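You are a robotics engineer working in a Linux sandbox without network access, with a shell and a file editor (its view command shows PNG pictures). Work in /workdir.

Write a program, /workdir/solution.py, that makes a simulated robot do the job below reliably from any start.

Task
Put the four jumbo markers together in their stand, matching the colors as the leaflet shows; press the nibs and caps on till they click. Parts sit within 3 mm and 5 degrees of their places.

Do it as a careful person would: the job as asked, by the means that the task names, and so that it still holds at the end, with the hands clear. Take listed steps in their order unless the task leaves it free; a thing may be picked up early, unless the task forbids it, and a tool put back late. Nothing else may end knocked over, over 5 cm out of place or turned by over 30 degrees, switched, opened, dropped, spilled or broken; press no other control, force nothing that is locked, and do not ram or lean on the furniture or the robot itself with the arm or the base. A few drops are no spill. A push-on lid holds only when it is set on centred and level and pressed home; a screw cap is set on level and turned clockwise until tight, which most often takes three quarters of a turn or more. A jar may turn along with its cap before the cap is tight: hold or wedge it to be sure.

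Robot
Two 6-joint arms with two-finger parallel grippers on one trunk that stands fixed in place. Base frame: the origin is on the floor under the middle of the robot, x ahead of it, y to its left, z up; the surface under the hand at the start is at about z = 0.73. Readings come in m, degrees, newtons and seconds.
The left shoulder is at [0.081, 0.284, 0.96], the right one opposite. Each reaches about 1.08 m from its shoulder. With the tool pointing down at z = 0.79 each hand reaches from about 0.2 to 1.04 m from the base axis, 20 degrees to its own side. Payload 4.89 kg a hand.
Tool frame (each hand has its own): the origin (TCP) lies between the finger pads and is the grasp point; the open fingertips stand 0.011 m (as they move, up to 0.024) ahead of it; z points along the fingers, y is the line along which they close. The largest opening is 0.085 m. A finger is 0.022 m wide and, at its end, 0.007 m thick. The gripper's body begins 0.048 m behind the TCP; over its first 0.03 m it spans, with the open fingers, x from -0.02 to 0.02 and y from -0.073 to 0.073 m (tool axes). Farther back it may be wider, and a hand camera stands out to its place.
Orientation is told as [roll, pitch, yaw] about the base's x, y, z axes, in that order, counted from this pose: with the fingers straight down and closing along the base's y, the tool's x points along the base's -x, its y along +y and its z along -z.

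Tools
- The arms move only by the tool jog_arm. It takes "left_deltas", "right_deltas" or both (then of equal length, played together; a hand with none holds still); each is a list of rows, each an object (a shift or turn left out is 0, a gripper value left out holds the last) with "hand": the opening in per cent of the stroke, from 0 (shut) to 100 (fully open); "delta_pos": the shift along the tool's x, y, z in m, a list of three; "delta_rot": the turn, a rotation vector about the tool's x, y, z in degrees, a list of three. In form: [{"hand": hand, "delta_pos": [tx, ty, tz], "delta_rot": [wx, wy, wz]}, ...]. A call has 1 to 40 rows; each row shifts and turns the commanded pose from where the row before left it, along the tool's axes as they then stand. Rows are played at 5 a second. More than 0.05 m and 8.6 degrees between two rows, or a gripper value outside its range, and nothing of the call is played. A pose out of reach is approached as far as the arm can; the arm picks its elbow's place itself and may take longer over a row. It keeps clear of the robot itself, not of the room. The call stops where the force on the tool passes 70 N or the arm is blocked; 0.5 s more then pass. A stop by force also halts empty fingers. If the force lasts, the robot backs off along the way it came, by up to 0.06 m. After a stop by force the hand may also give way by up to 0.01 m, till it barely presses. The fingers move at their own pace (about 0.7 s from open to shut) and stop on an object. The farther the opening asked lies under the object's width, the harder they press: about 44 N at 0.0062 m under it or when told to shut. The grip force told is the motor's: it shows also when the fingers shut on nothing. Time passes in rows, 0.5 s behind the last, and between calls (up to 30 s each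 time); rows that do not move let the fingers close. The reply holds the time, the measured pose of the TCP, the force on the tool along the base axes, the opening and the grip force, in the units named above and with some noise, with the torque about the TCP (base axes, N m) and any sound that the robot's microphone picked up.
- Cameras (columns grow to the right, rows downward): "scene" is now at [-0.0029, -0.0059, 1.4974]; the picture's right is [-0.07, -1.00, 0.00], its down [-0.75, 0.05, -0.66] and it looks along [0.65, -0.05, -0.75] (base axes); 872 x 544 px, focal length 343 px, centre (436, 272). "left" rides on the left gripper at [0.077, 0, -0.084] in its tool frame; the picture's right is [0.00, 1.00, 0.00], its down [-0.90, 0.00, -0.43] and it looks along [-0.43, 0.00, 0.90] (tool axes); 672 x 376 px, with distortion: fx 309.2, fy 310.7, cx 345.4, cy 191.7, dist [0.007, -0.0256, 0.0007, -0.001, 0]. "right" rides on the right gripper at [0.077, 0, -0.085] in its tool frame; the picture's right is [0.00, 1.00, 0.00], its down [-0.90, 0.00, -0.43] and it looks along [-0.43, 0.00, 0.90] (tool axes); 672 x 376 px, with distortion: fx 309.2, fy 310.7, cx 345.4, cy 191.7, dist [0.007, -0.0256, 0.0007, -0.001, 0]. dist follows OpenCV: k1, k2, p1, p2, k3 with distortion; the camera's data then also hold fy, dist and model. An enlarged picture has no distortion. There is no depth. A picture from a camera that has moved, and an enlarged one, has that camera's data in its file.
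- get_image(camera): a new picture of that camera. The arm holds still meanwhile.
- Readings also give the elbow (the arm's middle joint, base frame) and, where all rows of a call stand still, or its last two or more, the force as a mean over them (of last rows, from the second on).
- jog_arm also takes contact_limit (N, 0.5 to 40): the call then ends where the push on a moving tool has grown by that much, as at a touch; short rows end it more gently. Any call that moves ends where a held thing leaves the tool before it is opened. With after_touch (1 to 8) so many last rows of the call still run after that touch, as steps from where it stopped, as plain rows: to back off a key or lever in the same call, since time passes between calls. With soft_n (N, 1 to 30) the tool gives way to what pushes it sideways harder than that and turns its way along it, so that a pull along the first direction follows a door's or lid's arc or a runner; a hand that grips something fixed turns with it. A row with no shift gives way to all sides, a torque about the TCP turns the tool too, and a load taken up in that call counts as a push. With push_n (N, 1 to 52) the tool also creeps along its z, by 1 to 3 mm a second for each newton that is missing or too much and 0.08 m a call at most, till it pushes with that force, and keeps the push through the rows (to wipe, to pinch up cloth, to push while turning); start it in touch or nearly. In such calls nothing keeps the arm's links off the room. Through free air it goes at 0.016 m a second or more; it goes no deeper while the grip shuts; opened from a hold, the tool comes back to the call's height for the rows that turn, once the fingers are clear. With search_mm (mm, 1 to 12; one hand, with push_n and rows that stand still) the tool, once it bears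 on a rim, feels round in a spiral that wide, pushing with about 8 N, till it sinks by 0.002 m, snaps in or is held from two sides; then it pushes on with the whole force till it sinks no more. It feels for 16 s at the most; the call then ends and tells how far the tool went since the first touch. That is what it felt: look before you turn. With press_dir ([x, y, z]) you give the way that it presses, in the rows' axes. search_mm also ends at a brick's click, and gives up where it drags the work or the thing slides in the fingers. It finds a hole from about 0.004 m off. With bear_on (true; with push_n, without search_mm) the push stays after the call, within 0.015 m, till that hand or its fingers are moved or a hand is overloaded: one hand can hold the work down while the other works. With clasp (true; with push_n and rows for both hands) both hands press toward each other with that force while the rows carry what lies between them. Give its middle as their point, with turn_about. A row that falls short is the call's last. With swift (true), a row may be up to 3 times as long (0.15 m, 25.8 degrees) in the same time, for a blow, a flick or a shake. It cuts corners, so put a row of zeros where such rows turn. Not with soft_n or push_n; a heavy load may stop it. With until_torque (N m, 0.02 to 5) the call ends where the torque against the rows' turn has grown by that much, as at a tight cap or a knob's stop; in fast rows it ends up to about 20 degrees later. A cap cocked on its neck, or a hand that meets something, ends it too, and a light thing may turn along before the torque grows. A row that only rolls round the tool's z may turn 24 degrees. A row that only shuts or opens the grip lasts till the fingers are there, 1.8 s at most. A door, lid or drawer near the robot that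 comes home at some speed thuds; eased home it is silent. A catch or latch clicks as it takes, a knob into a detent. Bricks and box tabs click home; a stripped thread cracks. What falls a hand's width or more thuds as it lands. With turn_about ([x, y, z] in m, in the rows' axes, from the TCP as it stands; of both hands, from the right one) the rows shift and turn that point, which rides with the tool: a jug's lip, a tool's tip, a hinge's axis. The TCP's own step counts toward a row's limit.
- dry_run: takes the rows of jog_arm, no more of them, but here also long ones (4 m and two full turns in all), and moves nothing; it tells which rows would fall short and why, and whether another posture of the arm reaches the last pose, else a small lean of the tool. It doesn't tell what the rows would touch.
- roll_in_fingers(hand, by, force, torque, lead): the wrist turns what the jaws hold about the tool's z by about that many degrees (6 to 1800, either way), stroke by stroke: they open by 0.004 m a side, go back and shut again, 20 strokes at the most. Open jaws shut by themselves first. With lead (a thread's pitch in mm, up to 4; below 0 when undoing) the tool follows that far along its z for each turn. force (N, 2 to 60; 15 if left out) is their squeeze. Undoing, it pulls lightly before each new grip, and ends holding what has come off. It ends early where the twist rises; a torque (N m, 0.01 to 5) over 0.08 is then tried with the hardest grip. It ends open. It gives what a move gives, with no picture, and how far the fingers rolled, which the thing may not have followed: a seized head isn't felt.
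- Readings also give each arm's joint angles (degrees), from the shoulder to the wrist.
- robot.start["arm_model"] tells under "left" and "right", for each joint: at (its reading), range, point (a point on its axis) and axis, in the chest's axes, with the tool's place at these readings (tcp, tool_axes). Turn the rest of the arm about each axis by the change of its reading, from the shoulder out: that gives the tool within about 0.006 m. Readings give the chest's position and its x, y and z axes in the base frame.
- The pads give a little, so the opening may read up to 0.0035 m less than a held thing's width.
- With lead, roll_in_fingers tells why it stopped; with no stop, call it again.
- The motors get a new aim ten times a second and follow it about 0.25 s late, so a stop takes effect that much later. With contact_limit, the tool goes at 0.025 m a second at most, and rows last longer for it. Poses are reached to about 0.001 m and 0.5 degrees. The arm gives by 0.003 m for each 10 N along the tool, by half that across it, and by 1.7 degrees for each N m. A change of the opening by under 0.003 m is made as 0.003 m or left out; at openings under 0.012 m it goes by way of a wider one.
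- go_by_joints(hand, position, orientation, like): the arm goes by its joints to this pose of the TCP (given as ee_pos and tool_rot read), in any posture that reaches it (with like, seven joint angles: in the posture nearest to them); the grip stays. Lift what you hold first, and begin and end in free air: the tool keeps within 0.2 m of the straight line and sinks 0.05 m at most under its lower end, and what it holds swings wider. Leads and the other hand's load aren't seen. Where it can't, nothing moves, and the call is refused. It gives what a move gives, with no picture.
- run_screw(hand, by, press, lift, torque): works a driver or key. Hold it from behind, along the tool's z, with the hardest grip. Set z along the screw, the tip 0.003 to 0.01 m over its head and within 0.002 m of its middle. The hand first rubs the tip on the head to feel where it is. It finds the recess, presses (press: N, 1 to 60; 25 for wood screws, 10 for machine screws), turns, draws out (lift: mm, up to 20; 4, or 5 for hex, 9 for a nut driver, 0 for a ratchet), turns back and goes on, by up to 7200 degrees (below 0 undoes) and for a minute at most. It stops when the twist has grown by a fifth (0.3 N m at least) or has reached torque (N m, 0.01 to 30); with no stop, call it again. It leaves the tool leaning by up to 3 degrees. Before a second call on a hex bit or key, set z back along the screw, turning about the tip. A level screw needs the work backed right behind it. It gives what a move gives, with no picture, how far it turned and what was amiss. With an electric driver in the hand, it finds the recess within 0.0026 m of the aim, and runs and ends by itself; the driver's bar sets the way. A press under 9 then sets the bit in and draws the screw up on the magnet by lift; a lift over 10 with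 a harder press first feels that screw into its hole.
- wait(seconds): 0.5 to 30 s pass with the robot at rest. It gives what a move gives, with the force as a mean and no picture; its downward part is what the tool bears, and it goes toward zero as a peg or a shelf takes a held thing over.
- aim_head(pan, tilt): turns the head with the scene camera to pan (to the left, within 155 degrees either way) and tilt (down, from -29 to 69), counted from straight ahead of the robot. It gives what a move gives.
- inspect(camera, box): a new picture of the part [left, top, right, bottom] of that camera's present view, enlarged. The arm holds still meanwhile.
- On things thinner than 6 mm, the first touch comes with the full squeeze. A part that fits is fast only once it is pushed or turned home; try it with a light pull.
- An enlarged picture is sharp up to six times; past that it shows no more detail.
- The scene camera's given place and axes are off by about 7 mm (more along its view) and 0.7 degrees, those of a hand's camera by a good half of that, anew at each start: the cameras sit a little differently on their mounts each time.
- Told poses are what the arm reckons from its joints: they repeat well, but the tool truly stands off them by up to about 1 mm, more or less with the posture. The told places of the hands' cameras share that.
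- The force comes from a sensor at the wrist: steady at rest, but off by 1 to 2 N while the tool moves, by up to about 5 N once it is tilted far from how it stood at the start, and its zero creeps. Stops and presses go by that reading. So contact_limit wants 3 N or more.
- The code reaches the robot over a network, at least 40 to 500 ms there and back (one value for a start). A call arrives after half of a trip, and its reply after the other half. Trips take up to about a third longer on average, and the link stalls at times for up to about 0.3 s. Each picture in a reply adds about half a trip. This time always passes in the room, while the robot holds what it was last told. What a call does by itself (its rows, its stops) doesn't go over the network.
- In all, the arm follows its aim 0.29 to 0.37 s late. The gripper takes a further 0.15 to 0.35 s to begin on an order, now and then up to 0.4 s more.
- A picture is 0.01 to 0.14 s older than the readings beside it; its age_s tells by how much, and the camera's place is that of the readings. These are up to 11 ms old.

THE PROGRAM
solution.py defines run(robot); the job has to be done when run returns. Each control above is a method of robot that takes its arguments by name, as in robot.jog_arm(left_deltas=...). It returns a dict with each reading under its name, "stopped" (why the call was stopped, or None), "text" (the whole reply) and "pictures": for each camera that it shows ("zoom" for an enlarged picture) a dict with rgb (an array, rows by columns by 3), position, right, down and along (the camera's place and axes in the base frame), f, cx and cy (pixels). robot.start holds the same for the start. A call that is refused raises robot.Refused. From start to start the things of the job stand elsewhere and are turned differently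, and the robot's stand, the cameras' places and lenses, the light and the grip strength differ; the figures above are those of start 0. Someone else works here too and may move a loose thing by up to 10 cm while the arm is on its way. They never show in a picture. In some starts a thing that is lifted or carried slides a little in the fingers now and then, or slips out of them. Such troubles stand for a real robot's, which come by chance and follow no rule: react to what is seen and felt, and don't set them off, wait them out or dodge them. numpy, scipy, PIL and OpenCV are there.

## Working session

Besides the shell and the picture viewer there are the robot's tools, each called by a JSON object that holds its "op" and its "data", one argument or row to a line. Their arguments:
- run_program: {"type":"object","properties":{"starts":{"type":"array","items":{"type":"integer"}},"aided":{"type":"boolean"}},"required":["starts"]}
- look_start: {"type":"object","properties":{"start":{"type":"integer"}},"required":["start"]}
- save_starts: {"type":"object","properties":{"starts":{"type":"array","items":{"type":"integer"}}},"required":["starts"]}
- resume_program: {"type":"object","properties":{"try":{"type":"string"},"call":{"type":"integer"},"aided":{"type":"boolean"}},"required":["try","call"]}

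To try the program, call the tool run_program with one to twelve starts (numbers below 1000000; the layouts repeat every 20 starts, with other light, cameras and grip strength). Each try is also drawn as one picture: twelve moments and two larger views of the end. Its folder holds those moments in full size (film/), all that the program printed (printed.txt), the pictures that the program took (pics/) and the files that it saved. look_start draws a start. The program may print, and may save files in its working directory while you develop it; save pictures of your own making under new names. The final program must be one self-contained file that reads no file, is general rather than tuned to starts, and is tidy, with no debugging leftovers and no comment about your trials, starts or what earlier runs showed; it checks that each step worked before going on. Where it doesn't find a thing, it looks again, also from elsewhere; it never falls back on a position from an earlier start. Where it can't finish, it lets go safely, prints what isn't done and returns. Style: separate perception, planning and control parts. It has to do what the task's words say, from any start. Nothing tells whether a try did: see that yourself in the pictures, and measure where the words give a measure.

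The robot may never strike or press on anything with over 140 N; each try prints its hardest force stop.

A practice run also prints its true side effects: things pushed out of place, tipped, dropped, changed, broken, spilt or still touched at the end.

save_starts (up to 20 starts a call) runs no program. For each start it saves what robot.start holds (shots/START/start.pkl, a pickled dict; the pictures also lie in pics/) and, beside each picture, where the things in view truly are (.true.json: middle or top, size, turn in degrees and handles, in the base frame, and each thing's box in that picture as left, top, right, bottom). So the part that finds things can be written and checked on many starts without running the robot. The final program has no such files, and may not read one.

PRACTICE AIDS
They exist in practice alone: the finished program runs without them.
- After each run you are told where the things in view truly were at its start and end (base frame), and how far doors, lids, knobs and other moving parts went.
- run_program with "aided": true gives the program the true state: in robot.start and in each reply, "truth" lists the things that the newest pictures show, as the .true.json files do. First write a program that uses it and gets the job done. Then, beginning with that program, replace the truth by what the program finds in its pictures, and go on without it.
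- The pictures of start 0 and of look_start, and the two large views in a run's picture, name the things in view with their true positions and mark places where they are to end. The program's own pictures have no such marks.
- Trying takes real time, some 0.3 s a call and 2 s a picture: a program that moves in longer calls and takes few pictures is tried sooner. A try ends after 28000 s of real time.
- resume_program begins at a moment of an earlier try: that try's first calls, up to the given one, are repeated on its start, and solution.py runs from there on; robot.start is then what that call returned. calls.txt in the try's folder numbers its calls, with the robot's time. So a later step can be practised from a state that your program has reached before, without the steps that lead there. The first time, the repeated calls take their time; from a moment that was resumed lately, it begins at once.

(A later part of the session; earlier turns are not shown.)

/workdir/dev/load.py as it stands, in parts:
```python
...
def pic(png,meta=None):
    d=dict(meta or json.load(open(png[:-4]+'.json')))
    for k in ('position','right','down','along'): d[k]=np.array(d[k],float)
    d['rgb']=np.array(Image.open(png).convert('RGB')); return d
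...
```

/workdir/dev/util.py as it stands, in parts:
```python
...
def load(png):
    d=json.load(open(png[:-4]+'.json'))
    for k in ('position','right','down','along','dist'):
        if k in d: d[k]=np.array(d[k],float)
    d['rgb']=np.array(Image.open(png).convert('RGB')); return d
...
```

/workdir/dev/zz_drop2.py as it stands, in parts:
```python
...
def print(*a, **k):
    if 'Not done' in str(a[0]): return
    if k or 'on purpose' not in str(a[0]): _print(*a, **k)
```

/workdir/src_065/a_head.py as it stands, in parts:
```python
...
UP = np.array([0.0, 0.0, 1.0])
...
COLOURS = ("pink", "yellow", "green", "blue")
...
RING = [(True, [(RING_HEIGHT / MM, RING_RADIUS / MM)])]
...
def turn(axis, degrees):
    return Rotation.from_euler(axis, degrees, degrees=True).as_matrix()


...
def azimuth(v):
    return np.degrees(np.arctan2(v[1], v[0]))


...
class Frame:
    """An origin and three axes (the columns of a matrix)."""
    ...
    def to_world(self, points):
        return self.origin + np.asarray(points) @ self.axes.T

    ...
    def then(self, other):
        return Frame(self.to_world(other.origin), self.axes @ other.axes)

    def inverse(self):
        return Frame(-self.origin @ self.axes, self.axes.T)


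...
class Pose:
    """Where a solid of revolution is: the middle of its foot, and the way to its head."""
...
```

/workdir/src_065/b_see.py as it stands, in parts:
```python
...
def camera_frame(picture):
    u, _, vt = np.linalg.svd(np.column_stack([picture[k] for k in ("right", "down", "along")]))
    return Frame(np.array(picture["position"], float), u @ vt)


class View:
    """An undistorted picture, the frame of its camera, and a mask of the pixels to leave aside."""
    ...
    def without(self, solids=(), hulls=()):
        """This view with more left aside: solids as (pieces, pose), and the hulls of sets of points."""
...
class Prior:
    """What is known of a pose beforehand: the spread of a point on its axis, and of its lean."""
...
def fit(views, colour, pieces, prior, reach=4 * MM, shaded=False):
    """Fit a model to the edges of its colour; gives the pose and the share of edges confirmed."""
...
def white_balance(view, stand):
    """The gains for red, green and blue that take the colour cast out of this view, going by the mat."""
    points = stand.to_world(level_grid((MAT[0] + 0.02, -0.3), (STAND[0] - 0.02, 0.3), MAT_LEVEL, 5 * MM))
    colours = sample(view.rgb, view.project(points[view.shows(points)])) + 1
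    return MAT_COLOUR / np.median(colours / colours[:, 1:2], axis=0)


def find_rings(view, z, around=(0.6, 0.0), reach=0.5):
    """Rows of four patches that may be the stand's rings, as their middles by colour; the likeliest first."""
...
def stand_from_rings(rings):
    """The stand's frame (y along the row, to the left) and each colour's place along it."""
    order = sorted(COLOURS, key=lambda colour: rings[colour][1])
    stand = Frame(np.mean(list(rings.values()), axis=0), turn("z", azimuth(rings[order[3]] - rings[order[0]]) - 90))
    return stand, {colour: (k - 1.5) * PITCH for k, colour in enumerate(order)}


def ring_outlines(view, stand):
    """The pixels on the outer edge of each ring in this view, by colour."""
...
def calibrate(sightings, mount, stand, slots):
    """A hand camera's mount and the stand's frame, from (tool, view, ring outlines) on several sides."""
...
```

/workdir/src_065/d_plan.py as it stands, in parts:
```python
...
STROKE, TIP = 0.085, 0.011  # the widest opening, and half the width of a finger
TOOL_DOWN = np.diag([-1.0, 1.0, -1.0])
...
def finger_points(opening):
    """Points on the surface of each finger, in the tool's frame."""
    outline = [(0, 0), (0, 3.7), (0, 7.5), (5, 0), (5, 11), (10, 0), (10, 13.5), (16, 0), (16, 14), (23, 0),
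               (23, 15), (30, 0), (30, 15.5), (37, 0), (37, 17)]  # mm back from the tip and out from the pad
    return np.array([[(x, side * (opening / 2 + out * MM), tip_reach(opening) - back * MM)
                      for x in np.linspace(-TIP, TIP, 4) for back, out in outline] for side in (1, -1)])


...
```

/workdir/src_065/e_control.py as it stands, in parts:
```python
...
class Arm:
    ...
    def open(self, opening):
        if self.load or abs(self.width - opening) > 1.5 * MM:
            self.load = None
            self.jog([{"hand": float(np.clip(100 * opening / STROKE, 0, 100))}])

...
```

{"op": "run_program", "data": {
  "starts": [630,631,632,633,634,635,636,637,638,639]
}}

```text
start 630: the program ran to its end; ended at 1193 s after 740 calls; force stops 0; side effects: none; picture: runs/065_start630/film.png
truly, at the start (base frame, m): pink jumbo barrel middle [0.585, 0.228, 0.789], turned -90.0 degrees; pink ink core middle [0.585, -0.374, 0.791], turned -90.0 degrees; yellow jumbo barrel middle [0.585, 0.116, 0.789], turned -90.0 degrees; yellow ink core middle [0.585, -0.206, 0.791], turned -90.0 degrees; green jumbo barrel middle [0.585, 0.284, 0.789], turned -90.0 degrees; green ink core middle [0.585, -0.318, 0.791], turned -90.0 degrees; blue jumbo barrel middle [0.585, 0.172, 0.789], turned -90.0 degrees; blue ink core middle [0.585, -0.262, 0.791], turned -90.0 degrees; pink jumbo nib middle [0.389, 0.215, 0.757], turned -78.0 degrees; pink jumbo cap middle [0.412, -0.002, 0.757], turned -24.0 degrees; yellow jumbo nib middle [0.366, 0.049, 0.757], turned 79.0 degrees; yellow jumbo cap middle [0.411, -0.314, 0.757], turned 112.0 degrees; green jumbo nib middle [0.534, 0.231, 0.757], turned -30.0 degrees; green jumbo cap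 middle [0.583, -0.453, 0.74], turned 1.0 degrees; blue jumbo nib middle [0.53, 0.373, 0.74], turned 100.0 degrees; blue jumbo cap middle [0.474, -0.463, 0.74], turned 94.0 degrees
truly, at the end (base frame, m): pink jumbo barrel middle [0.515, 0.039, 0.794], turned -90.0 degrees; yellow jumbo barrel middle [0.515, -0.018, 0.794], turned -90.0 degrees; yellow ink core middle [0.515, -0.017, 0.804], turned -90.0 degrees; green jumbo barrel middle [0.515, -0.074, 0.794], turned -90.0 degrees; blue jumbo barrel middle [0.515, -0.13, 0.794], turned -91.0 degrees; blue ink core middle [0.515, -0.129, 0.804], turned -91.0 degrees; pink jumbo nib middle [0.515, 0.039, 0.854], turned 171.0 degrees; pink jumbo cap middle [0.515, 0.039, 0.871], turned 179.0 degrees; yellow jumbo nib middle [0.515, -0.018, 0.854], turned -169.0 degrees; yellow jumbo cap middle [0.515, -0.018, 0.871], turned -166.0 degrees; green jumbo nib middle [0.515, -0.074, 0.854], turned 173.0 degrees; green jumbo cap middle [0.515, -0.074, 0.871], turned 179.0 degrees; blue jumbo nib middle [0.515, -0.13, 0.854], turned -180.0 degrees; blue jumbo cap middle [0.515, -0.13, 0.871], turned -179.0 degrees
All four markers are put together.

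start 631: the program ran to its end; ended at 1336 s after 818 calls; force stops 0; side effects: none; picture: runs/065_start631/film.png
truly, at the start (base frame, m): pink jumbo barrel middle [0.585, 0.228, 0.789], turned -90.0 degrees; pink ink core middle [0.585, -0.374, 0.791], turned -90.0 degrees; yellow jumbo barrel middle [0.585, 0.116, 0.789], turned -90.0 degrees; yellow ink core middle [0.585, -0.206, 0.791], turned -90.0 degrees; green jumbo barrel middle [0.585, 0.284, 0.789], turned -90.0 degrees; green ink core middle [0.585, -0.318, 0.791], turned -90.0 degrees; blue jumbo barrel middle [0.585, 0.172, 0.789], turned -90.0 degrees; blue ink core middle [0.585, -0.262, 0.791], turned -90.0 degrees; pink jumbo nib middle [0.64, 0.171, 0.757], turned 151.0 degrees; pink jumbo cap middle [0.459, -0.16, 0.757], turned -99.0 degrees; yellow jumbo nib middle [0.355, 0.067, 0.757], turned 132.0 degrees; yellow jumbo cap middle [0.509, -0.481, 0.74], turned 60.0 degrees; green jumbo nib middle [0.521, 0.317, 0.757], turned 163.0 degrees; green jumbo cap middle [0.391, -0.363, 0.757], turned -167.0 degrees; blue jumbo nib middle [0.636, 0.369, 0.74], turned -134.0 degrees; blue jumbo cap middle [0.445, -0.456, 0.74], turned -154.0 degrees
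truly, at the end (base frame, m): pink jumbo barrel middle [0.514, 0.038, 0.794], turned -91.0 degrees; yellow jumbo barrel middle [0.514, -0.017, 0.794], turned -107.0 degrees; yellow ink core middle [0.515, -0.017, 0.804], turned -91.0 degrees; green jumbo barrel middle [0.515, -0.074, 0.794], turned -91.0 degrees; blue jumbo barrel middle [0.514, -0.13, 0.794], turned -84.0 degrees; pink jumbo nib middle [0.514, 0.038, 0.854], turned -171.0 degrees; pink jumbo cap middle [0.514, 0.038, 0.871], turned 166.0 degrees; yellow jumbo nib middle [0.514, -0.017, 0.854], turned -3.0 degrees; yellow jumbo cap middle [0.514, -0.017, 0.871], turned -72.0 degrees; green jumbo nib middle [0.515, -0.074, 0.854], turned -171.0 degrees; green jumbo cap middle [0.515, -0.074, 0.871], turned 165.0 degrees; blue jumbo nib middle [0.514, -0.13, 0.854], turned -97.0 degrees; blue jumbo cap middle [0.514, -0.13, 0.871], turned 135.0 degrees
yellow nib: it isn't where it was seen before
All four markers are put together.

start 632: the program ran to its end; ended at 1121 s after 781 calls; force stops 0; side effects: none; picture: runs/065_start632/film.png
truly, at the start (base frame, m): pink jumbo barrel middle [0.535, 0.228, 0.789], turned -90.0 degrees; pink ink core middle [0.535, -0.374, 0.791], turned -90.0 degrees; yellow jumbo barrel middle [0.535, 0.116, 0.789], turned -90.0 degrees; yellow ink core middle [0.535, -0.206, 0.791], turned -90.0 degrees; green jumbo barrel middle [0.535, 0.284, 0.789], turned -90.0 degrees; green ink core middle [0.535, -0.318, 0.791], turned -90.0 degrees; blue jumbo barrel middle [0.535, 0.172, 0.789], turned -90.0 degrees; blue ink core middle [0.535, -0.262, 0.791], turned -90.0 degrees; pink jumbo nib middle [0.375, 0.321, 0.757], turned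 -24.0 degrees; pink jumbo cap middle [0.351, -0.021, 0.757], turned 109.0 degrees; yellow jumbo nib middle [0.358, -0.202, 0.757], turned -142.0 degrees; yellow jumbo cap middle [0.446, -0.344, 0.757], turned 27.0 degrees; green jumbo nib middle [0.49, 0.317, 0.757], turned -44.0 degrees; green jumbo cap middle [0.582, -0.344, 0.757], turned 59.0 degrees; blue jumbo nib middle [0.634, 0.257, 0.74], turned -11.0 degrees; blue jumbo cap middle [0.537, -0.441, 0.74], turned 132.0 degrees
truly, at the end (base frame, m): pink jumbo barrel middle [0.464, 0.039, 0.794], turned -90.0 degrees; yellow jumbo barrel middle [0.464, -0.017, 0.794], turned -90.0 degrees; green jumbo barrel middle [0.464, -0.073, 0.794], turned -81.0 degrees; blue jumbo barrel middle [0.464, -0.129, 0.794], turned -90.0 degrees; pink jumbo nib middle [0.464, 0.039, 0.854], turned 172.0 degrees; pink jumbo cap middle [0.464, 0.039, 0.871], turned -171.0 degrees; yellow jumbo nib middle [0.464, -0.017, 0.854], turned 167.0 degrees; yellow jumbo cap middle [0.464, -0.017, 0.871], turned -168.0 degrees; green jumbo nib middle [0.464, -0.073, 0.854], turned 170.0 degrees; green jumbo cap middle [0.464, -0.073, 0.871], turned -171.0 degrees; blue jumbo nib middle [0.464, -0.129, 0.854], turned 81.0 degrees; blue jumbo cap middle [0.464, -0.129, 0.871], turned -168.0 degrees
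All four markers are put together.

start 633: the program ran to its end; ended at 1207 s after 837 calls; force stops 0; side effects: none; picture: runs/065_start633/film.png
truly, at the start (base frame, m): pink jumbo barrel middle [0.685, 0.278, 0.789], turned -90.0 degrees; pink ink core middle [0.685, -0.324, 0.791], turned -90.0 degrees; yellow jumbo barrel middle [0.685, 0.166, 0.789], turned -90.0 degrees; yellow ink core middle [0.685, -0.156, 0.791], turned -90.0 degrees; green jumbo barrel middle [0.685, 0.334, 0.789], turned -90.0 degrees; green ink core middle [0.685, -0.268, 0.791], turned -90.0 degrees; blue jumbo barrel middle [0.685, 0.222, 0.789], turned -90.0 degrees; blue ink core middle [0.685, -0.212, 0.791], turned -90.0 degrees; pink jumbo nib middle [0.514, 0.216, 0.757], turned 162.0 degrees; pink jumbo cap middle [0.558, 0.077, 0.757], turned 2.0 degrees; yellow jumbo nib middle [0.592, 0.182, 0.757], turned 101.0 degrees; yellow jumbo cap middle [0.498, -0.292, 0.757], turned -68.0 degrees; green jumbo nib middle [0.575, 0.306, 0.757], turned -100.0 degrees; green jumbo cap middle [0.702, -0.397, 0.74], turned -48.0 degrees; blue jumbo nib middle [0.717, 0.237, 0.757], turned -117.0 degrees; blue jumbo cap middle [0.627, -0.416, 0.74], turned 138.0 degrees
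truly, at the end (base frame, m): pink jumbo barrel middle [0.614, 0.088, 0.794], turned -91.0 degrees; yellow jumbo barrel middle [0.614, 0.033, 0.794], turned -90.0 degrees; yellow ink core middle [0.614, 0.033, 0.804], turned -91.0 degrees; green jumbo barrel middle [0.614, -0.024, 0.794], turned -89.0 degrees; blue jumbo barrel middle [0.614, -0.08, 0.794], turned -90.0 degrees; blue ink core middle [0.614, -0.08, 0.804], turned -90.0 degrees; pink jumbo nib middle [0.614, 0.088, 0.854], turned -171.0 degrees; pink jumbo cap middle [0.614, 0.088, 0.871], turned 165.0 degrees; yellow jumbo nib middle [0.614, 0.033, 0.854], turned -29.0 degrees; yellow jumbo cap middle [0.614, 0.033, 0.871], turned 169.0 degrees; green jumbo nib middle [0.614, -0.024, 0.854], turned 170.0 degrees; green jumbo cap middle [0.614, -0.024, 0.871], turned -100.0 degrees; blue jumbo nib middle [0.614, -0.08, 0.854], turned 165.0 degrees; blue jumbo cap middle [0.614, -0.08, 0.871], turned -180.0 degrees
yellow nib: it isn't where it was seen before
All four markers are put together.

start 634: the program ran to its end; ended at 39 s after 24 calls; force stops 0; side effects: none; picture: runs/065_start634/film.png
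truly, at the start (base frame, m): pink jumbo barrel middle [0.735, 0.178, 0.789], turned -90.0 degrees; pink ink core middle [0.735, -0.424, 0.791], turned -90.0 degrees; yellow jumbo barrel middle [0.735, 0.066, 0.789], turned -90.0 degrees; yellow ink core middle [0.735, -0.256, 0.791], turned -90.0 degrees; green jumbo barrel middle [0.735, 0.234, 0.789], turned -90.0 degrees; green ink core middle [0.735, -0.368, 0.791], turned -90.0 degrees; blue jumbo barrel middle [0.735, 0.122, 0.789], turned -90.0 degrees; blue ink core middle [0.735, -0.312, 0.791], turned -90.0 degrees; pink jumbo nib middle [0.554, 0.11, 0.757], turned 19.0 degrees; pink jumbo cap middle [0.579, -0.24, 0.757], turned 9.0 degrees; yellow jumbo nib middle [0.521, 0.247, 0.757], turned 13.0 degrees; yellow jumbo cap middle [0.549, -0.416, 0.757], turned 25.0 degrees; green jumbo nib middle [0.825, 0.182, 0.74], turned -81.0 degrees; green jumbo cap middle [0.682, -0.4, 0.757], turned 90.0 degrees; blue jumbo nib middle [0.657, 0.315, 0.74], turned 93.0 degrees; blue jumbo cap middle [0.519, -0.46, 0.757], turned 32.0 degrees
truly, at the end (base frame, m): pink jumbo barrel middle [0.735, 0.178, 0.789], turned -90.0 degrees; pink ink core middle [0.735, -0.424, 0.791], turned -90.0 degrees; yellow jumbo barrel middle [0.735, 0.066, 0.789], turned -90.0 degrees; yellow ink core middle [0.735, -0.256, 0.791], turned -90.0 degrees; green jumbo barrel middle [0.735, 0.234, 0.789], turned -90.0 degrees; green ink core middle [0.735, -0.368, 0.791], turned -90.0 degrees; blue jumbo barrel middle [0.735, 0.122, 0.789], turned -90.0 degrees; blue ink core middle [0.735, -0.312, 0.791], turned -90.0 degrees; pink jumbo nib middle [0.554, 0.11, 0.757], turned 19.0 degrees; pink jumbo cap middle [0.579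, -0.24, 0.757], turned 9.0 degrees; yellow jumbo nib middle [0.521, 0.247, 0.757], turned 13.0 degrees; yellow jumbo cap middle [0.549, -0.416, 0.757], turned 25.0 degrees; green jumbo nib middle [0.825, 0.182, 0.74], turned -81.0 degrees; green jumbo cap middle [0.682, -0.4, 0.757], turned 90.0 degrees; blue jumbo nib middle [0.657, 0.315, 0.74], turned 93.0 degrees; blue jumbo cap middle [0.519, -0.46, 0.757], turned 32.0 degrees
Stopped: the left hand's camera couldn't be checked on the stand
Not done: pink barrel, yellow barrel, green barrel, blue barrel, pink core, yellow core, green core, blue core, pink nib, yellow nib, green nib, blue nib, pink cap, yellow cap, green cap, blue cap.

start 635: the program ran to its end; ended at 1050 s after 736 calls; force stops 0; side effects: none; picture: runs/065_start635/film.png
truly, at the start (base frame, m): pink jumbo barrel middle [0.635, 0.178, 0.789], turned -90.0 degrees; pink ink core middle [0.635, -0.424, 0.791], turned -90.0 degrees; yellow jumbo barrel middle [0.635, 0.066, 0.789], turned -90.0 degrees; yellow ink core middle [0.635, -0.256, 0.791], turned -90.0 degrees; green jumbo barrel middle [0.635, 0.234, 0.789], turned -90.0 degrees; green ink core middle [0.635, -0.368, 0.791], turned -90.0 degrees; blue jumbo barrel middle [0.635, 0.122, 0.789], turned -90.0 degrees; blue ink core middle [0.635, -0.312, 0.791], turned -90.0 degrees; pink jumbo nib middle [0.54, 0.301, 0.74], turned -45.0 degrees; pink jumbo cap middle [0.503, -0.208, 0.757], turned 99.0 degrees; yellow jumbo nib middle [0.454, -0.098, 0.757], turned -42.0 degrees; yellow jumbo cap middle [0.582, -0.315, 0.757], turned 25.0 degrees; green jumbo nib middle [0.486, 0.321, 0.74], turned -19.0 degrees; green jumbo cap middle [0.596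, -0.418, 0.757], turned -141.0 degrees; blue jumbo nib middle [0.466, 0.127, 0.757], turned -134.0 degrees; blue jumbo cap middle [0.537, -0.415, 0.757], turned -88.0 degrees
truly, at the end (base frame, m): pink jumbo barrel middle [0.564, -0.011, 0.794], turned -90.0 degrees; yellow jumbo barrel middle [0.564, -0.068, 0.794], turned -89.0 degrees; yellow ink core middle [0.564, -0.068, 0.804], turned -89.0 degrees; green jumbo barrel middle [0.564, -0.123, 0.794], turned -90.0 degrees; blue jumbo barrel middle [0.564, -0.179, 0.794], turned -91.0 degrees; blue ink core middle [0.565, -0.179, 0.804], turned -90.0 degrees; pink jumbo nib middle [0.564, -0.011, 0.854], turned -180.0 degrees; pink jumbo cap middle [0.564, -0.011, 0.871], turned -173.0 degrees; yellow jumbo nib middle [0.564, -0.068, 0.854], turned 172.0 degrees; yellow jumbo cap middle [0.564, -0.068, 0.871], turned -168.0 degrees; green jumbo nib middle [0.564, -0.123, 0.854], turned 180.0 degrees; green jumbo cap middle [0.564, -0.123, 0.871], turned 179.0 degrees; blue jumbo nib middle [0.564, -0.179, 0.854], turned 171.0 degrees; blue jumbo cap middle [0.564, -0.179, 0.871], turned 170.0 degrees
All four markers are put together.

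start 636: the program ran to its end; ended at 1123 s after 755 calls; force stops 0; side effects: none; picture: runs/065_start636/film.png
truly, at the start (base frame, m): pink jumbo barrel middle [0.635, 0.228, 0.789], turned -90.0 degrees; pink ink core middle [0.635, -0.374, 0.791], turned -90.0 degrees; yellow jumbo barrel middle [0.635, 0.116, 0.789], turned -90.0 degrees; yellow ink core middle [0.635, -0.206, 0.791], turned -90.0 degrees; green jumbo barrel middle [0.635, 0.284, 0.789], turned -90.0 degrees; green ink core middle [0.635, -0.318, 0.791], turned -90.0 degrees; blue jumbo barrel middle [0.635, 0.172, 0.789], turned -90.0 degrees; blue ink core middle [0.635, -0.262, 0.791], turned -90.0 degrees; pink jumbo nib middle [0.685, 0.302, 0.757], turned 74.0 degrees; pink jumbo cap middle [0.433, -0.183, 0.757], turned -118.0 degrees; yellow jumbo nib middle [0.423, 0.279, 0.757], turned 68.0 degrees; yellow jumbo cap middle [0.439, -0.323, 0.757], turned 45.0 degrees; green jumbo nib middle [0.534, 0.352, 0.74], turned 158.0 degrees; green jumbo cap middle [0.426, -0.365, 0.757], turned -117.0 degrees; blue jumbo nib middle [0.667, 0.21, 0.757], turned 123.0 degrees; blue jumbo cap middle [0.554, -0.279, 0.757], turned -46.0 degrees
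truly, at the end (base frame, m): pink jumbo barrel middle [0.564, 0.038, 0.794], turned -89.0 degrees; yellow jumbo barrel middle [0.564, -0.018, 0.794], turned -90.0 degrees; green jumbo barrel middle [0.564, -0.074, 0.794], turned -91.0 degrees; blue jumbo barrel middle [0.564, -0.13, 0.794], turned -91.0 degrees; pink jumbo nib middle [0.564, 0.038, 0.854], turned -171.0 degrees; pink jumbo cap middle [0.564, 0.038, 0.871], turned 166.0 degrees; yellow jumbo nib middle [0.564, -0.018, 0.854], turned -172.0 degrees; yellow jumbo cap middle [0.564, -0.018, 0.871], turned -172.0 degrees; green jumbo nib middle [0.564, -0.074, 0.854], turned -167.0 degrees; green jumbo cap middle [0.564, -0.074, 0.871], turned 167.0 degrees; blue jumbo nib middle [0.564, -0.13, 0.854], turned -164.0 degrees; blue jumbo cap middle [0.564, -0.13, 0.871], turned 170.0 degrees
All four markers are put together.

start 637: the program ran to its end; ended at 1303 s after 788 calls; force stops 0; side effects: none; picture: runs/065_start637/film.png
truly, at the start (base frame, m): pink jumbo barrel middle [0.635, 0.278, 0.789], turned -90.0 degrees; pink ink core middle [0.635, -0.324, 0.791], turned -90.0 degrees; yellow jumbo barrel middle [0.635, 0.166, 0.789], turned -90.0 degrees; yellow ink core middle [0.635, -0.156, 0.791], turned -90.0 degrees; green jumbo barrel middle [0.635, 0.334, 0.789], turned -90.0 degrees; green ink core middle [0.635, -0.268, 0.791], turned -90.0 degrees; blue jumbo barrel middle [0.635, 0.222, 0.789], turned -90.0 degrees; blue ink core middle [0.635, -0.212, 0.791], turned -90.0 degrees; pink jumbo nib middle [0.511, 0.417, 0.74], turned -92.0 degrees; pink jumbo cap middle [0.456, -0.158, 0.757], turned -164.0 degrees; yellow jumbo nib middle [0.463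, 0.056, 0.757], turned 62.0 degrees; yellow jumbo cap middle [0.585, -0.407, 0.74], turned -115.0 degrees; green jumbo nib middle [0.588, 0.241, 0.757], turned 160.0 degrees; green jumbo cap middle [0.573, -0.334, 0.757], turned 65.0 degrees; blue jumbo nib middle [0.429, 0.395, 0.74], turned 93.0 degrees; blue jumbo cap middle [0.477, -0.39, 0.74], turned -100.0 degrees
truly, at the end (base frame, m): pink jumbo barrel middle [0.564, 0.089, 0.794], turned -90.0 degrees; yellow jumbo barrel middle [0.564, 0.033, 0.794], turned -90.0 degrees; yellow ink core middle [0.564, 0.033, 0.804], turned -89.0 degrees; green jumbo barrel middle [0.564, -0.024, 0.794], turned -90.0 degrees; green ink core middle [0.565, -0.024, 0.804], turned -90.0 degrees; blue jumbo barrel middle [0.564, -0.08, 0.794], turned -90.0 degrees; blue ink core middle [0.564, -0.08, 0.804], turned -89.0 degrees; pink jumbo nib middle [0.564, 0.089, 0.854], turned 180.0 degrees; pink jumbo cap middle [0.564, 0.089, 0.871], turned 168.0 degrees; yellow jumbo nib middle [0.564, 0.033, 0.854], turned -170.0 degrees; yellow jumbo cap middle [0.564, 0.033, 0.871], turned -168.0 degrees; green jumbo nib middle [0.564, -0.024, 0.854], turned -171.0 degrees; green jumbo cap middle [0.564, -0.024, 0.871], turned -169.0 degrees; blue jumbo nib middle [0.564, -0.08, 0.854], turned -75.0 degrees; blue jumbo cap middle [0.564, -0.08, 0.871], turned -177.0 degrees
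All four markers are put together.

start 638: the program ran to its end; ended at 1272 s after 828 calls; force stops 0; side effects: none; picture: runs/065_start638/film.png
truly, at the start (base frame, m): pink jumbo barrel middle [0.635, 0.228, 0.789], turned -90.0 degrees; pink ink core middle [0.635, -0.374, 0.791], turned -90.0 degrees; yellow jumbo barrel middle [0.635, 0.116, 0.789], turned -90.0 degrees; yellow ink core middle [0.635, -0.206, 0.791], turned -90.0 degrees; green jumbo barrel middle [0.635, 0.284, 0.789], turned -90.0 degrees; green ink core middle [0.635, -0.318, 0.791], turned -90.0 degrees; blue jumbo barrel middle [0.635, 0.172, 0.789], turned -90.0 degrees; blue ink core middle [0.635, -0.262, 0.791], turned -90.0 degrees; pink jumbo nib middle [0.671, 0.165, 0.757], turned 30.0 degrees; pink jumbo cap middle [0.422, 0.018, 0.757], turned -20.0 degrees; yellow jumbo nib middle [0.576, 0.113, 0.757], turned 6.0 degrees; yellow jumbo cap middle [0.561, -0.394, 0.757], turned 47.0 degrees; green jumbo nib middle [0.564, 0.35, 0.74], turned 169.0 degrees; green jumbo cap middle [0.66, -0.463, 0.74], turned 148.0 degrees; blue jumbo nib middle [0.552, 0.246, 0.757], turned -8.0 degrees; blue jumbo cap middle [0.577, -0.464, 0.74], turned 73.0 degrees
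truly, at the end (base frame, m): pink jumbo barrel middle [0.564, 0.04, 0.794], turned -92.0 degrees; yellow jumbo barrel middle [0.565, -0.016, 0.794], turned -90.0 degrees; yellow ink core middle [0.565, -0.015, 0.804], turned -89.0 degrees; green jumbo barrel middle [0.564, -0.072, 0.794], turned -90.0 degrees; blue jumbo barrel middle [0.564, -0.128, 0.794], turned -89.0 degrees; blue ink core middle [0.565, -0.128, 0.804], turned -90.0 degrees; pink jumbo nib middle [0.564, 0.04, 0.854], turned -135.0 degrees; pink jumbo cap middle [0.564, 0.04, 0.871], turned -165.0 degrees; yellow jumbo nib middle [0.565, -0.016, 0.854], turned 171.0 degrees; yellow jumbo cap middle [0.565, -0.016, 0.871], turned -166.0 degrees; green jumbo nib middle [0.564, -0.072, 0.854], turned 153.0 degrees; green jumbo cap middle [0.564, -0.072, 0.871], turned 180.0 degrees; blue jumbo nib middle [0.564, -0.128, 0.854], turned 170.0 degrees; blue jumbo cap middle [0.564, -0.128, 0.871], turned 178.0 degrees
pink cap: it isn't where it was seen before
All four markers are put together.

start 639: the program ran to its end; ended at 1051 s after 731 calls; force stops 1, the hardest at 70 N; side effects: none; picture: runs/065_start639/film.png
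truly, at the start (base frame, m): pink jumbo barrel middle [0.535, 0.228, 0.789], turned -90.0 degrees; pink ink core middle [0.535, -0.374, 0.791], turned -90.0 degrees; yellow jumbo barrel middle [0.535, 0.116, 0.789], turned -90.0 degrees; yellow ink core middle [0.535, -0.206, 0.791], turned -90.0 degrees; green jumbo barrel middle [0.535, 0.284, 0.789], turned -90.0 degrees; green ink core middle [0.535, -0.318, 0.791], turned -90.0 degrees; blue jumbo barrel middle [0.535, 0.172, 0.789], turned -90.0 degrees; blue ink core middle [0.535, -0.262, 0.791], turned -90.0 degrees; pink jumbo nib middle [0.483, 0.295, 0.757], turned 166.0 degrees; pink jumbo cap middle [0.346, -0.101, 0.757], turned 59.0 degrees; yellow jumbo nib middle [0.352, -0.022, 0.757], turned 65.0 degrees; yellow jumbo cap middle [0.339, -0.262, 0.757], turned -110.0 degrees; green jumbo nib middle [0.377, 0.36, 0.74], turned 87.0 degrees; green jumbo cap middle [0.462, -0.306, 0.757], turned -85.0 degrees; blue jumbo nib middle [0.339, 0.318, 0.757], turned 84.0 degrees; blue jumbo cap middle [0.417, -0.351, 0.757], turned -3.0 degrees
truly, at the end (base frame, m): pink jumbo barrel middle [0.464, 0.039, 0.794], turned -90.0 degrees; yellow jumbo barrel middle [0.464, -0.016, 0.794], turned -91.0 degrees; green jumbo barrel middle [0.465, -0.073, 0.794], turned -90.0 degrees; blue jumbo barrel middle [0.464, -0.129, 0.794], turned -90.0 degrees; pink jumbo nib middle [0.464, 0.039, 0.854], turned -170.0 degrees; pink jumbo cap middle [0.464, 0.039, 0.871], turned -171.0 degrees; yellow jumbo nib middle [0.464, -0.016, 0.854], turned -169.0 degrees; yellow jumbo cap middle [0.464, -0.016, 0.871], turned 171.0 degrees; green jumbo nib middle [0.465, -0.073, 0.854], turned -179.0 degrees; green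 jumbo cap middle [0.465, -0.073, 0.871], turned 170.0 degrees; blue jumbo nib middle [0.464, -0.129, 0.854], turned -170.0 degrees; blue jumbo cap middle [0.464, -0.129, 0.871], turned 168.0 degrees
All four markers are put together.
```

```bash
cd /workdir && cat runs/065_start634/calls.txt | tr '\n' ';'; ls runs/065_start634/pics | grep png | tr '\n' ' '; python dev/mont.py /tmp/m.png 3 0.7 $(ls runs/065_start634/pics/*.png | grep -v 000_); sed -n '/^class View/,/^def sample/p;/^def ring_outlines/,$p' src/b_see.py; sed -n 1,9p src/b_see.py
```

```text
1 2.7 s jog_arm;2 6.0 s jog_arm;3 6.3 s get_image;4 7.2 s inspect;5 8.7 s dry_run;6 10.7 s jog_arm;7 11.1 s dry_run;8 15.3 s jog_arm;9 15.7 s inspect;10 16.2 s inspect;11 16.9 s dry_run;12 20.5 s jog_arm;13 20.9 s inspect;14 21.6 s dry_run;15 25.2 s jog_arm;16 25.6 s inspect;17 26.5 s dry_run;18 30.0 s jog_arm;19 30.4 s inspect;20 31.1 s dry_run;21 33.7 s jog_arm;22 34.1 s inspect;23 35.1 s dry_run;24 38.9 s jog_arm;000_left.png 000_right.png 000_scene.png 004_scene.png 005_zoom.png 011_zoom.png 012_zoom.png 016_zoom.png 019_zoom.png 023_zoom.png 027_zoom.png class View:
    """An undistorted picture, the frame of its camera, and a mask of the pixels to leave aside."""

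    def __init__(self, picture, camera, gains=1.0):
        self.rgb = cv2.GaussianBlur(np.minimum(picture["rgb"] * gains, 255).astype(np.float32), (0, 0), 0.8)
        self.camera = camera
        self.hidden = np.zeros(self.rgb.shape[:2], bool)
        self.f = picture["f"]
        self.centre = np.array([picture["cx"], picture["cy"]]) - 0.5
        self.size = np.array(self.rgb.shape[1::-1])
        self.tints = {}

    def without(self, solids=(), hulls=()):
        """This view with more left aside: solids as (pieces, pose), and the hulls of sets of points."""
        mask = np.zeros(self.hidden.shape, np.uint8)
        for pieces, pose in solids:
            for _, pixels, _ in silhouettes(self, pieces, pose):
                paint(mask, pixels, 1)
        for points in hulls:
            paint(mask, cv2.convexHull(self.project(points).astype(np.float32))[:, 0], 1)
        view = copy.copy(self)
        view.hidden = self.hidden | (cv2.dilate(mask, np.ones((7, 7))) > 0)
        return view

    def project(self, points):
        local = self.camera.to_local(points)
        return self.centre + self.f * local[..., :2] / np.maximum(local[..., 2:], 0.005)

    def shows(self, points, border=0):
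        pixels = self.project(points)
        return np.all((pixels >= border) & (pixels <= self.size - 1 - border), axis=-1)

    def on_level(self, pixels, z):
        """Where the rays through these pixels meet the level z."""
        flat = (np.asarray(pixels, float) - self.centre) / self.f
        rays = np.concatenate([flat, np.ones_like(flat[..., :1])], axis=-1) @ self.camera.axes.T
        return self.camera.origin + rays * (z - self.camera.origin[2]) / np.minimum(rays[..., 2:], -0.01)

    def scale(self, point):
        """Pixels to the metre at this point."""
        return self.f / max(self.camera.to_local(point)[2], 0.02)

    def tint(self, colour):
        """How clearly each pixel has the colour, from 0 to 1, whatever its brightness."""
        if colour not in self.tints:
            r, g, b = cv2.split(self.rgb)
            lead = {"pink": np.minimum(r - g, r + b - 2 * g), "yellow": g - b - np.abs(r - g),
                    "green": g - np.maximum(r, b), "blue": b - np.maximum(r, g)}[colour]
            self.tints[colour] = np.clip((lead / (self.rgb.max(axis=2) + 10) - 0.1) / 0.35, 0, 1)
        return self.tints[colour]

    def darkness(self):
        return np.clip((45 - self.rgb.max(axis=2)) / 25, 0, 1)


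def sample(image, pixels):
def ring_outlines(view, stand):
    """The pixels on the outer edge of each ring in this view, by colour."""
    outlines = {}
    for colour, middle in next(find_rings(view, stand.origin[2], stand.origin[:2], 0.16), {}).items():
        pose, share = fit([view], colour, RING, Prior(Pose(middle, UP), (5, 5, 10), (1, 1, 1)))
        if share > 0.6:
            points, normals = colour_edges(view, RING, pose)
            offsets, clear = seek_edges(view, view.tint(colour), points, normals, MM)
            outlines[colour] = (view.project(points) + offsets[:, None] * normals)[clear]
    return outlines


def calibrate(sightings, mount, stand, slots):
    """A hand camera's mount and the stand's frame, from (tool, view, ring outlines) on several sides."""
    def unpack(x):
        error = Frame(x[:3] * MM, Rotation.from_rotvec(x[3:6], degrees=True).as_matrix())
        return mount.then(error), Frame(stand.origin + x[6:9] * MM, turn("z", x[9]) @ stand.axes)

    def misfits(x):
        camera, guess = unpack(x)
        parts = [x[:3] / 3, x[3:6] / 0.4]
        for tool, view, outlines in sightings:
            view.camera = tool.then(camera)
            for colour, pixels in outlines.items():
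                middle = guess.to_world([0, slots[colour], RING_HEIGHT])
                spokes = view.on_level(pixels, middle[2]) - middle
                parts.append((np.linalg.norm(spokes, axis=1) - RING_RADIUS) / MM - x[10])
        return np.concatenate(parts)

    rough = least_squares(misfits, np.zeros(11))
    result = least_squares(misfits, rough.x, loss="soft_l1", f_scale=0.4)
    return *unpack(result.x), np.median(np.abs(result.fun)) * MM

# ======================================================================================
# Perception
# ======================================================================================

PLAIN, COLOURED, PALE = 0, 1, 2
CIRCLE = np.array([(np.cos(a), np.sin(a), 0) for a in np.linspace(0, 2 * np.pi, 36, endpoint=False)])
```

View /tmp/m.png

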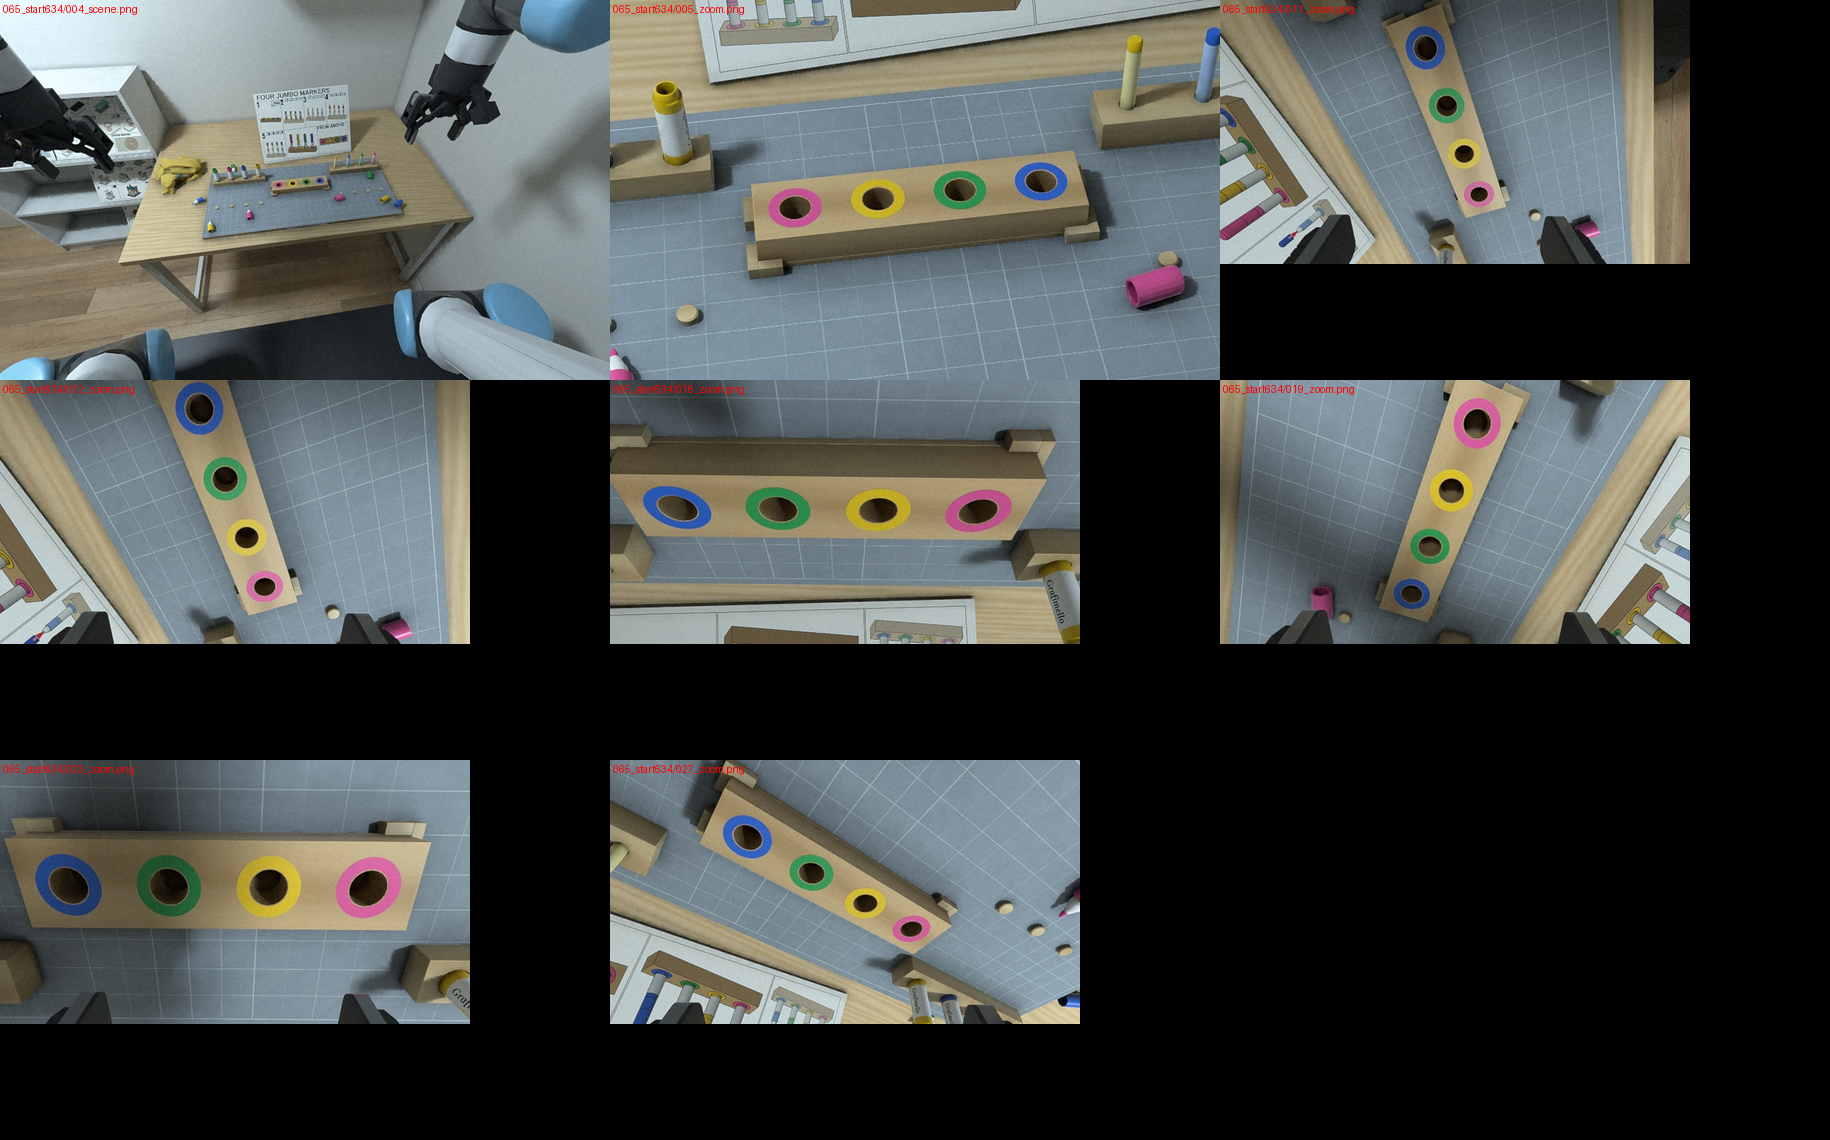

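{"op": "save_starts", "data": {
  "starts": [634,639]
}}

```text
shots/634: start.pkl, pics/000_scene.true.json, pics/000_right.true.json, pics/000_left.true.json
shots/639: start.pkl, pics/000_scene.true.json, pics/000_right.true.json, pics/000_left.true.json
```

```bash
cd /workdir && cat > dev/t63.py <<'E'
from load import *
D='/workdir/runs/065_start634/pics/'
st=pickle.load(open('/workdir/shots/634/start.pkl','rb'))
tool0=Frame(np.array(st['left_ee_pos'],float),turn('xyz',st['left_tool_rot'])@TOOL_DOWN); told=tool0.inverse().then(camera_frame(st['pictures']['left']))
sp=pic(D+'004_scene.png'); v=View(sp,camera_frame(sp))
for r in itertools.islice(find_rings(v,0.777),3): s,sl=stand_from_rings(r); print('scene',s.origin*1000,azimuth(s.axes[:,0]),[round(np.linalg.norm(r[a]-r[b])*1000,1) for a,b in zip(COLOURS,COLOURS[1:])])
stand,slots=stand_from_rings(next(find_rings(v,0.777)))
def view(n,g):
    q=pic(D+f'{n:03d}_zoom.png'); c=camera_frame(q); t=c.then(told.inverse())
    return t,View(q,c,g).without(hulls=t.to_world(finger_points(STROKE)))
g=white_balance(view(11,1.0)[1],stand); print('gains',np.round(g,2).tolist())
sight=[]
for n in (12,16,19,23,27):
    t,w=view(n,g); r=next(find_rings(w,stand.origin[2],stand.origin[:2],0.16),{})
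    sh={c:round(fit([w],c,RING,Prior(Pose(m,UP),(5,5,10),(1,1,1)))[1],2) for c,m in r.items()}
    o=ring_outlines(w,stand); print(n,{c:(m*1000).round().tolist() for c,m in r.items()},sh,{c:len(x) for c,x in o.items()})
    if len(o)>2: sight.append((t,w,o))
    if len(sight)>=4:
        m,s,e=calibrate(sight,told,stand,slots); print('  cal',e*1000,s.origin*1000,(m.origin-told.origin)*1000)
E
cd dev && python t63.py
```

```text
scene [672. -90. 777.] 0.0 [np.float64(56.0), np.float64(56.0), np.float64(56.0)]
scene [794. 161. 777.] 0.0 [np.float64(120.0), np.float64(178.0), np.float64(120.0)]
gains [1.05, 1.0, 0.95]
12 {'pink': [670.0, -6.0, 777.0], 'yellow': [670.0, -64.0, 777.0], 'green': [668.0, -122.0, 777.0], 'blue': [668.0, -182.0, 777.0]} {'pink': np.float64(1.0), 'yellow': np.float64(1.0), 'green': np.float64(1.0), 'blue': np.float64(1.0)} {'pink': 76, 'yellow': 86, 'green': 98, 'blue': 104}
16 {'pink': [672.0, -10.0, 777.0], 'yellow': [672.0, -70.0, 777.0], 'green': [670.0, -130.0, 777.0], 'blue': [670.0, -188.0, 777.0]} {'pink': np.float64(1.0), 'yellow': np.float64(1.0), 'green': np.float64(1.0), 'blue': np.float64(1.0)} {'pink': 122, 'yellow': 119, 'green': 120, 'blue': 123}
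19 {'pink': [664.0, -14.0, 777.0], 'yellow': [664.0, -72.0, 777.0], 'green': [662.0, -130.0, 777.0], 'blue': [662.0, -190.0, 777.0]} {'pink': np.float64(1.0), 'yellow': np.float64(1.0), 'green': np.float64(1.0), 'blue': np.float64(1.0)} {'pink': 110, 'yellow': 95, 'green': 84, 'blue': 74}
23 {} {} {}
27 {'pink': [672.0, -8.0, 777.0], 'yellow': [672.0, -66.0, 777.0], 'green': [670.0, -126.0, 777.0], 'blue': [670.0, -184.0, 777.0]} {'pink': np.float64(1.0), 'yellow': np.float64(1.0), 'green': np.float64(1.0), 'blue': np.float64(1.0)} {'pink': 72, 'yellow': 80, 'green': 90, 'blue': 103}
  cal 0.050108076473217814 [665.1 -96.  776.7] [-1.3  2.6 10.3]
```

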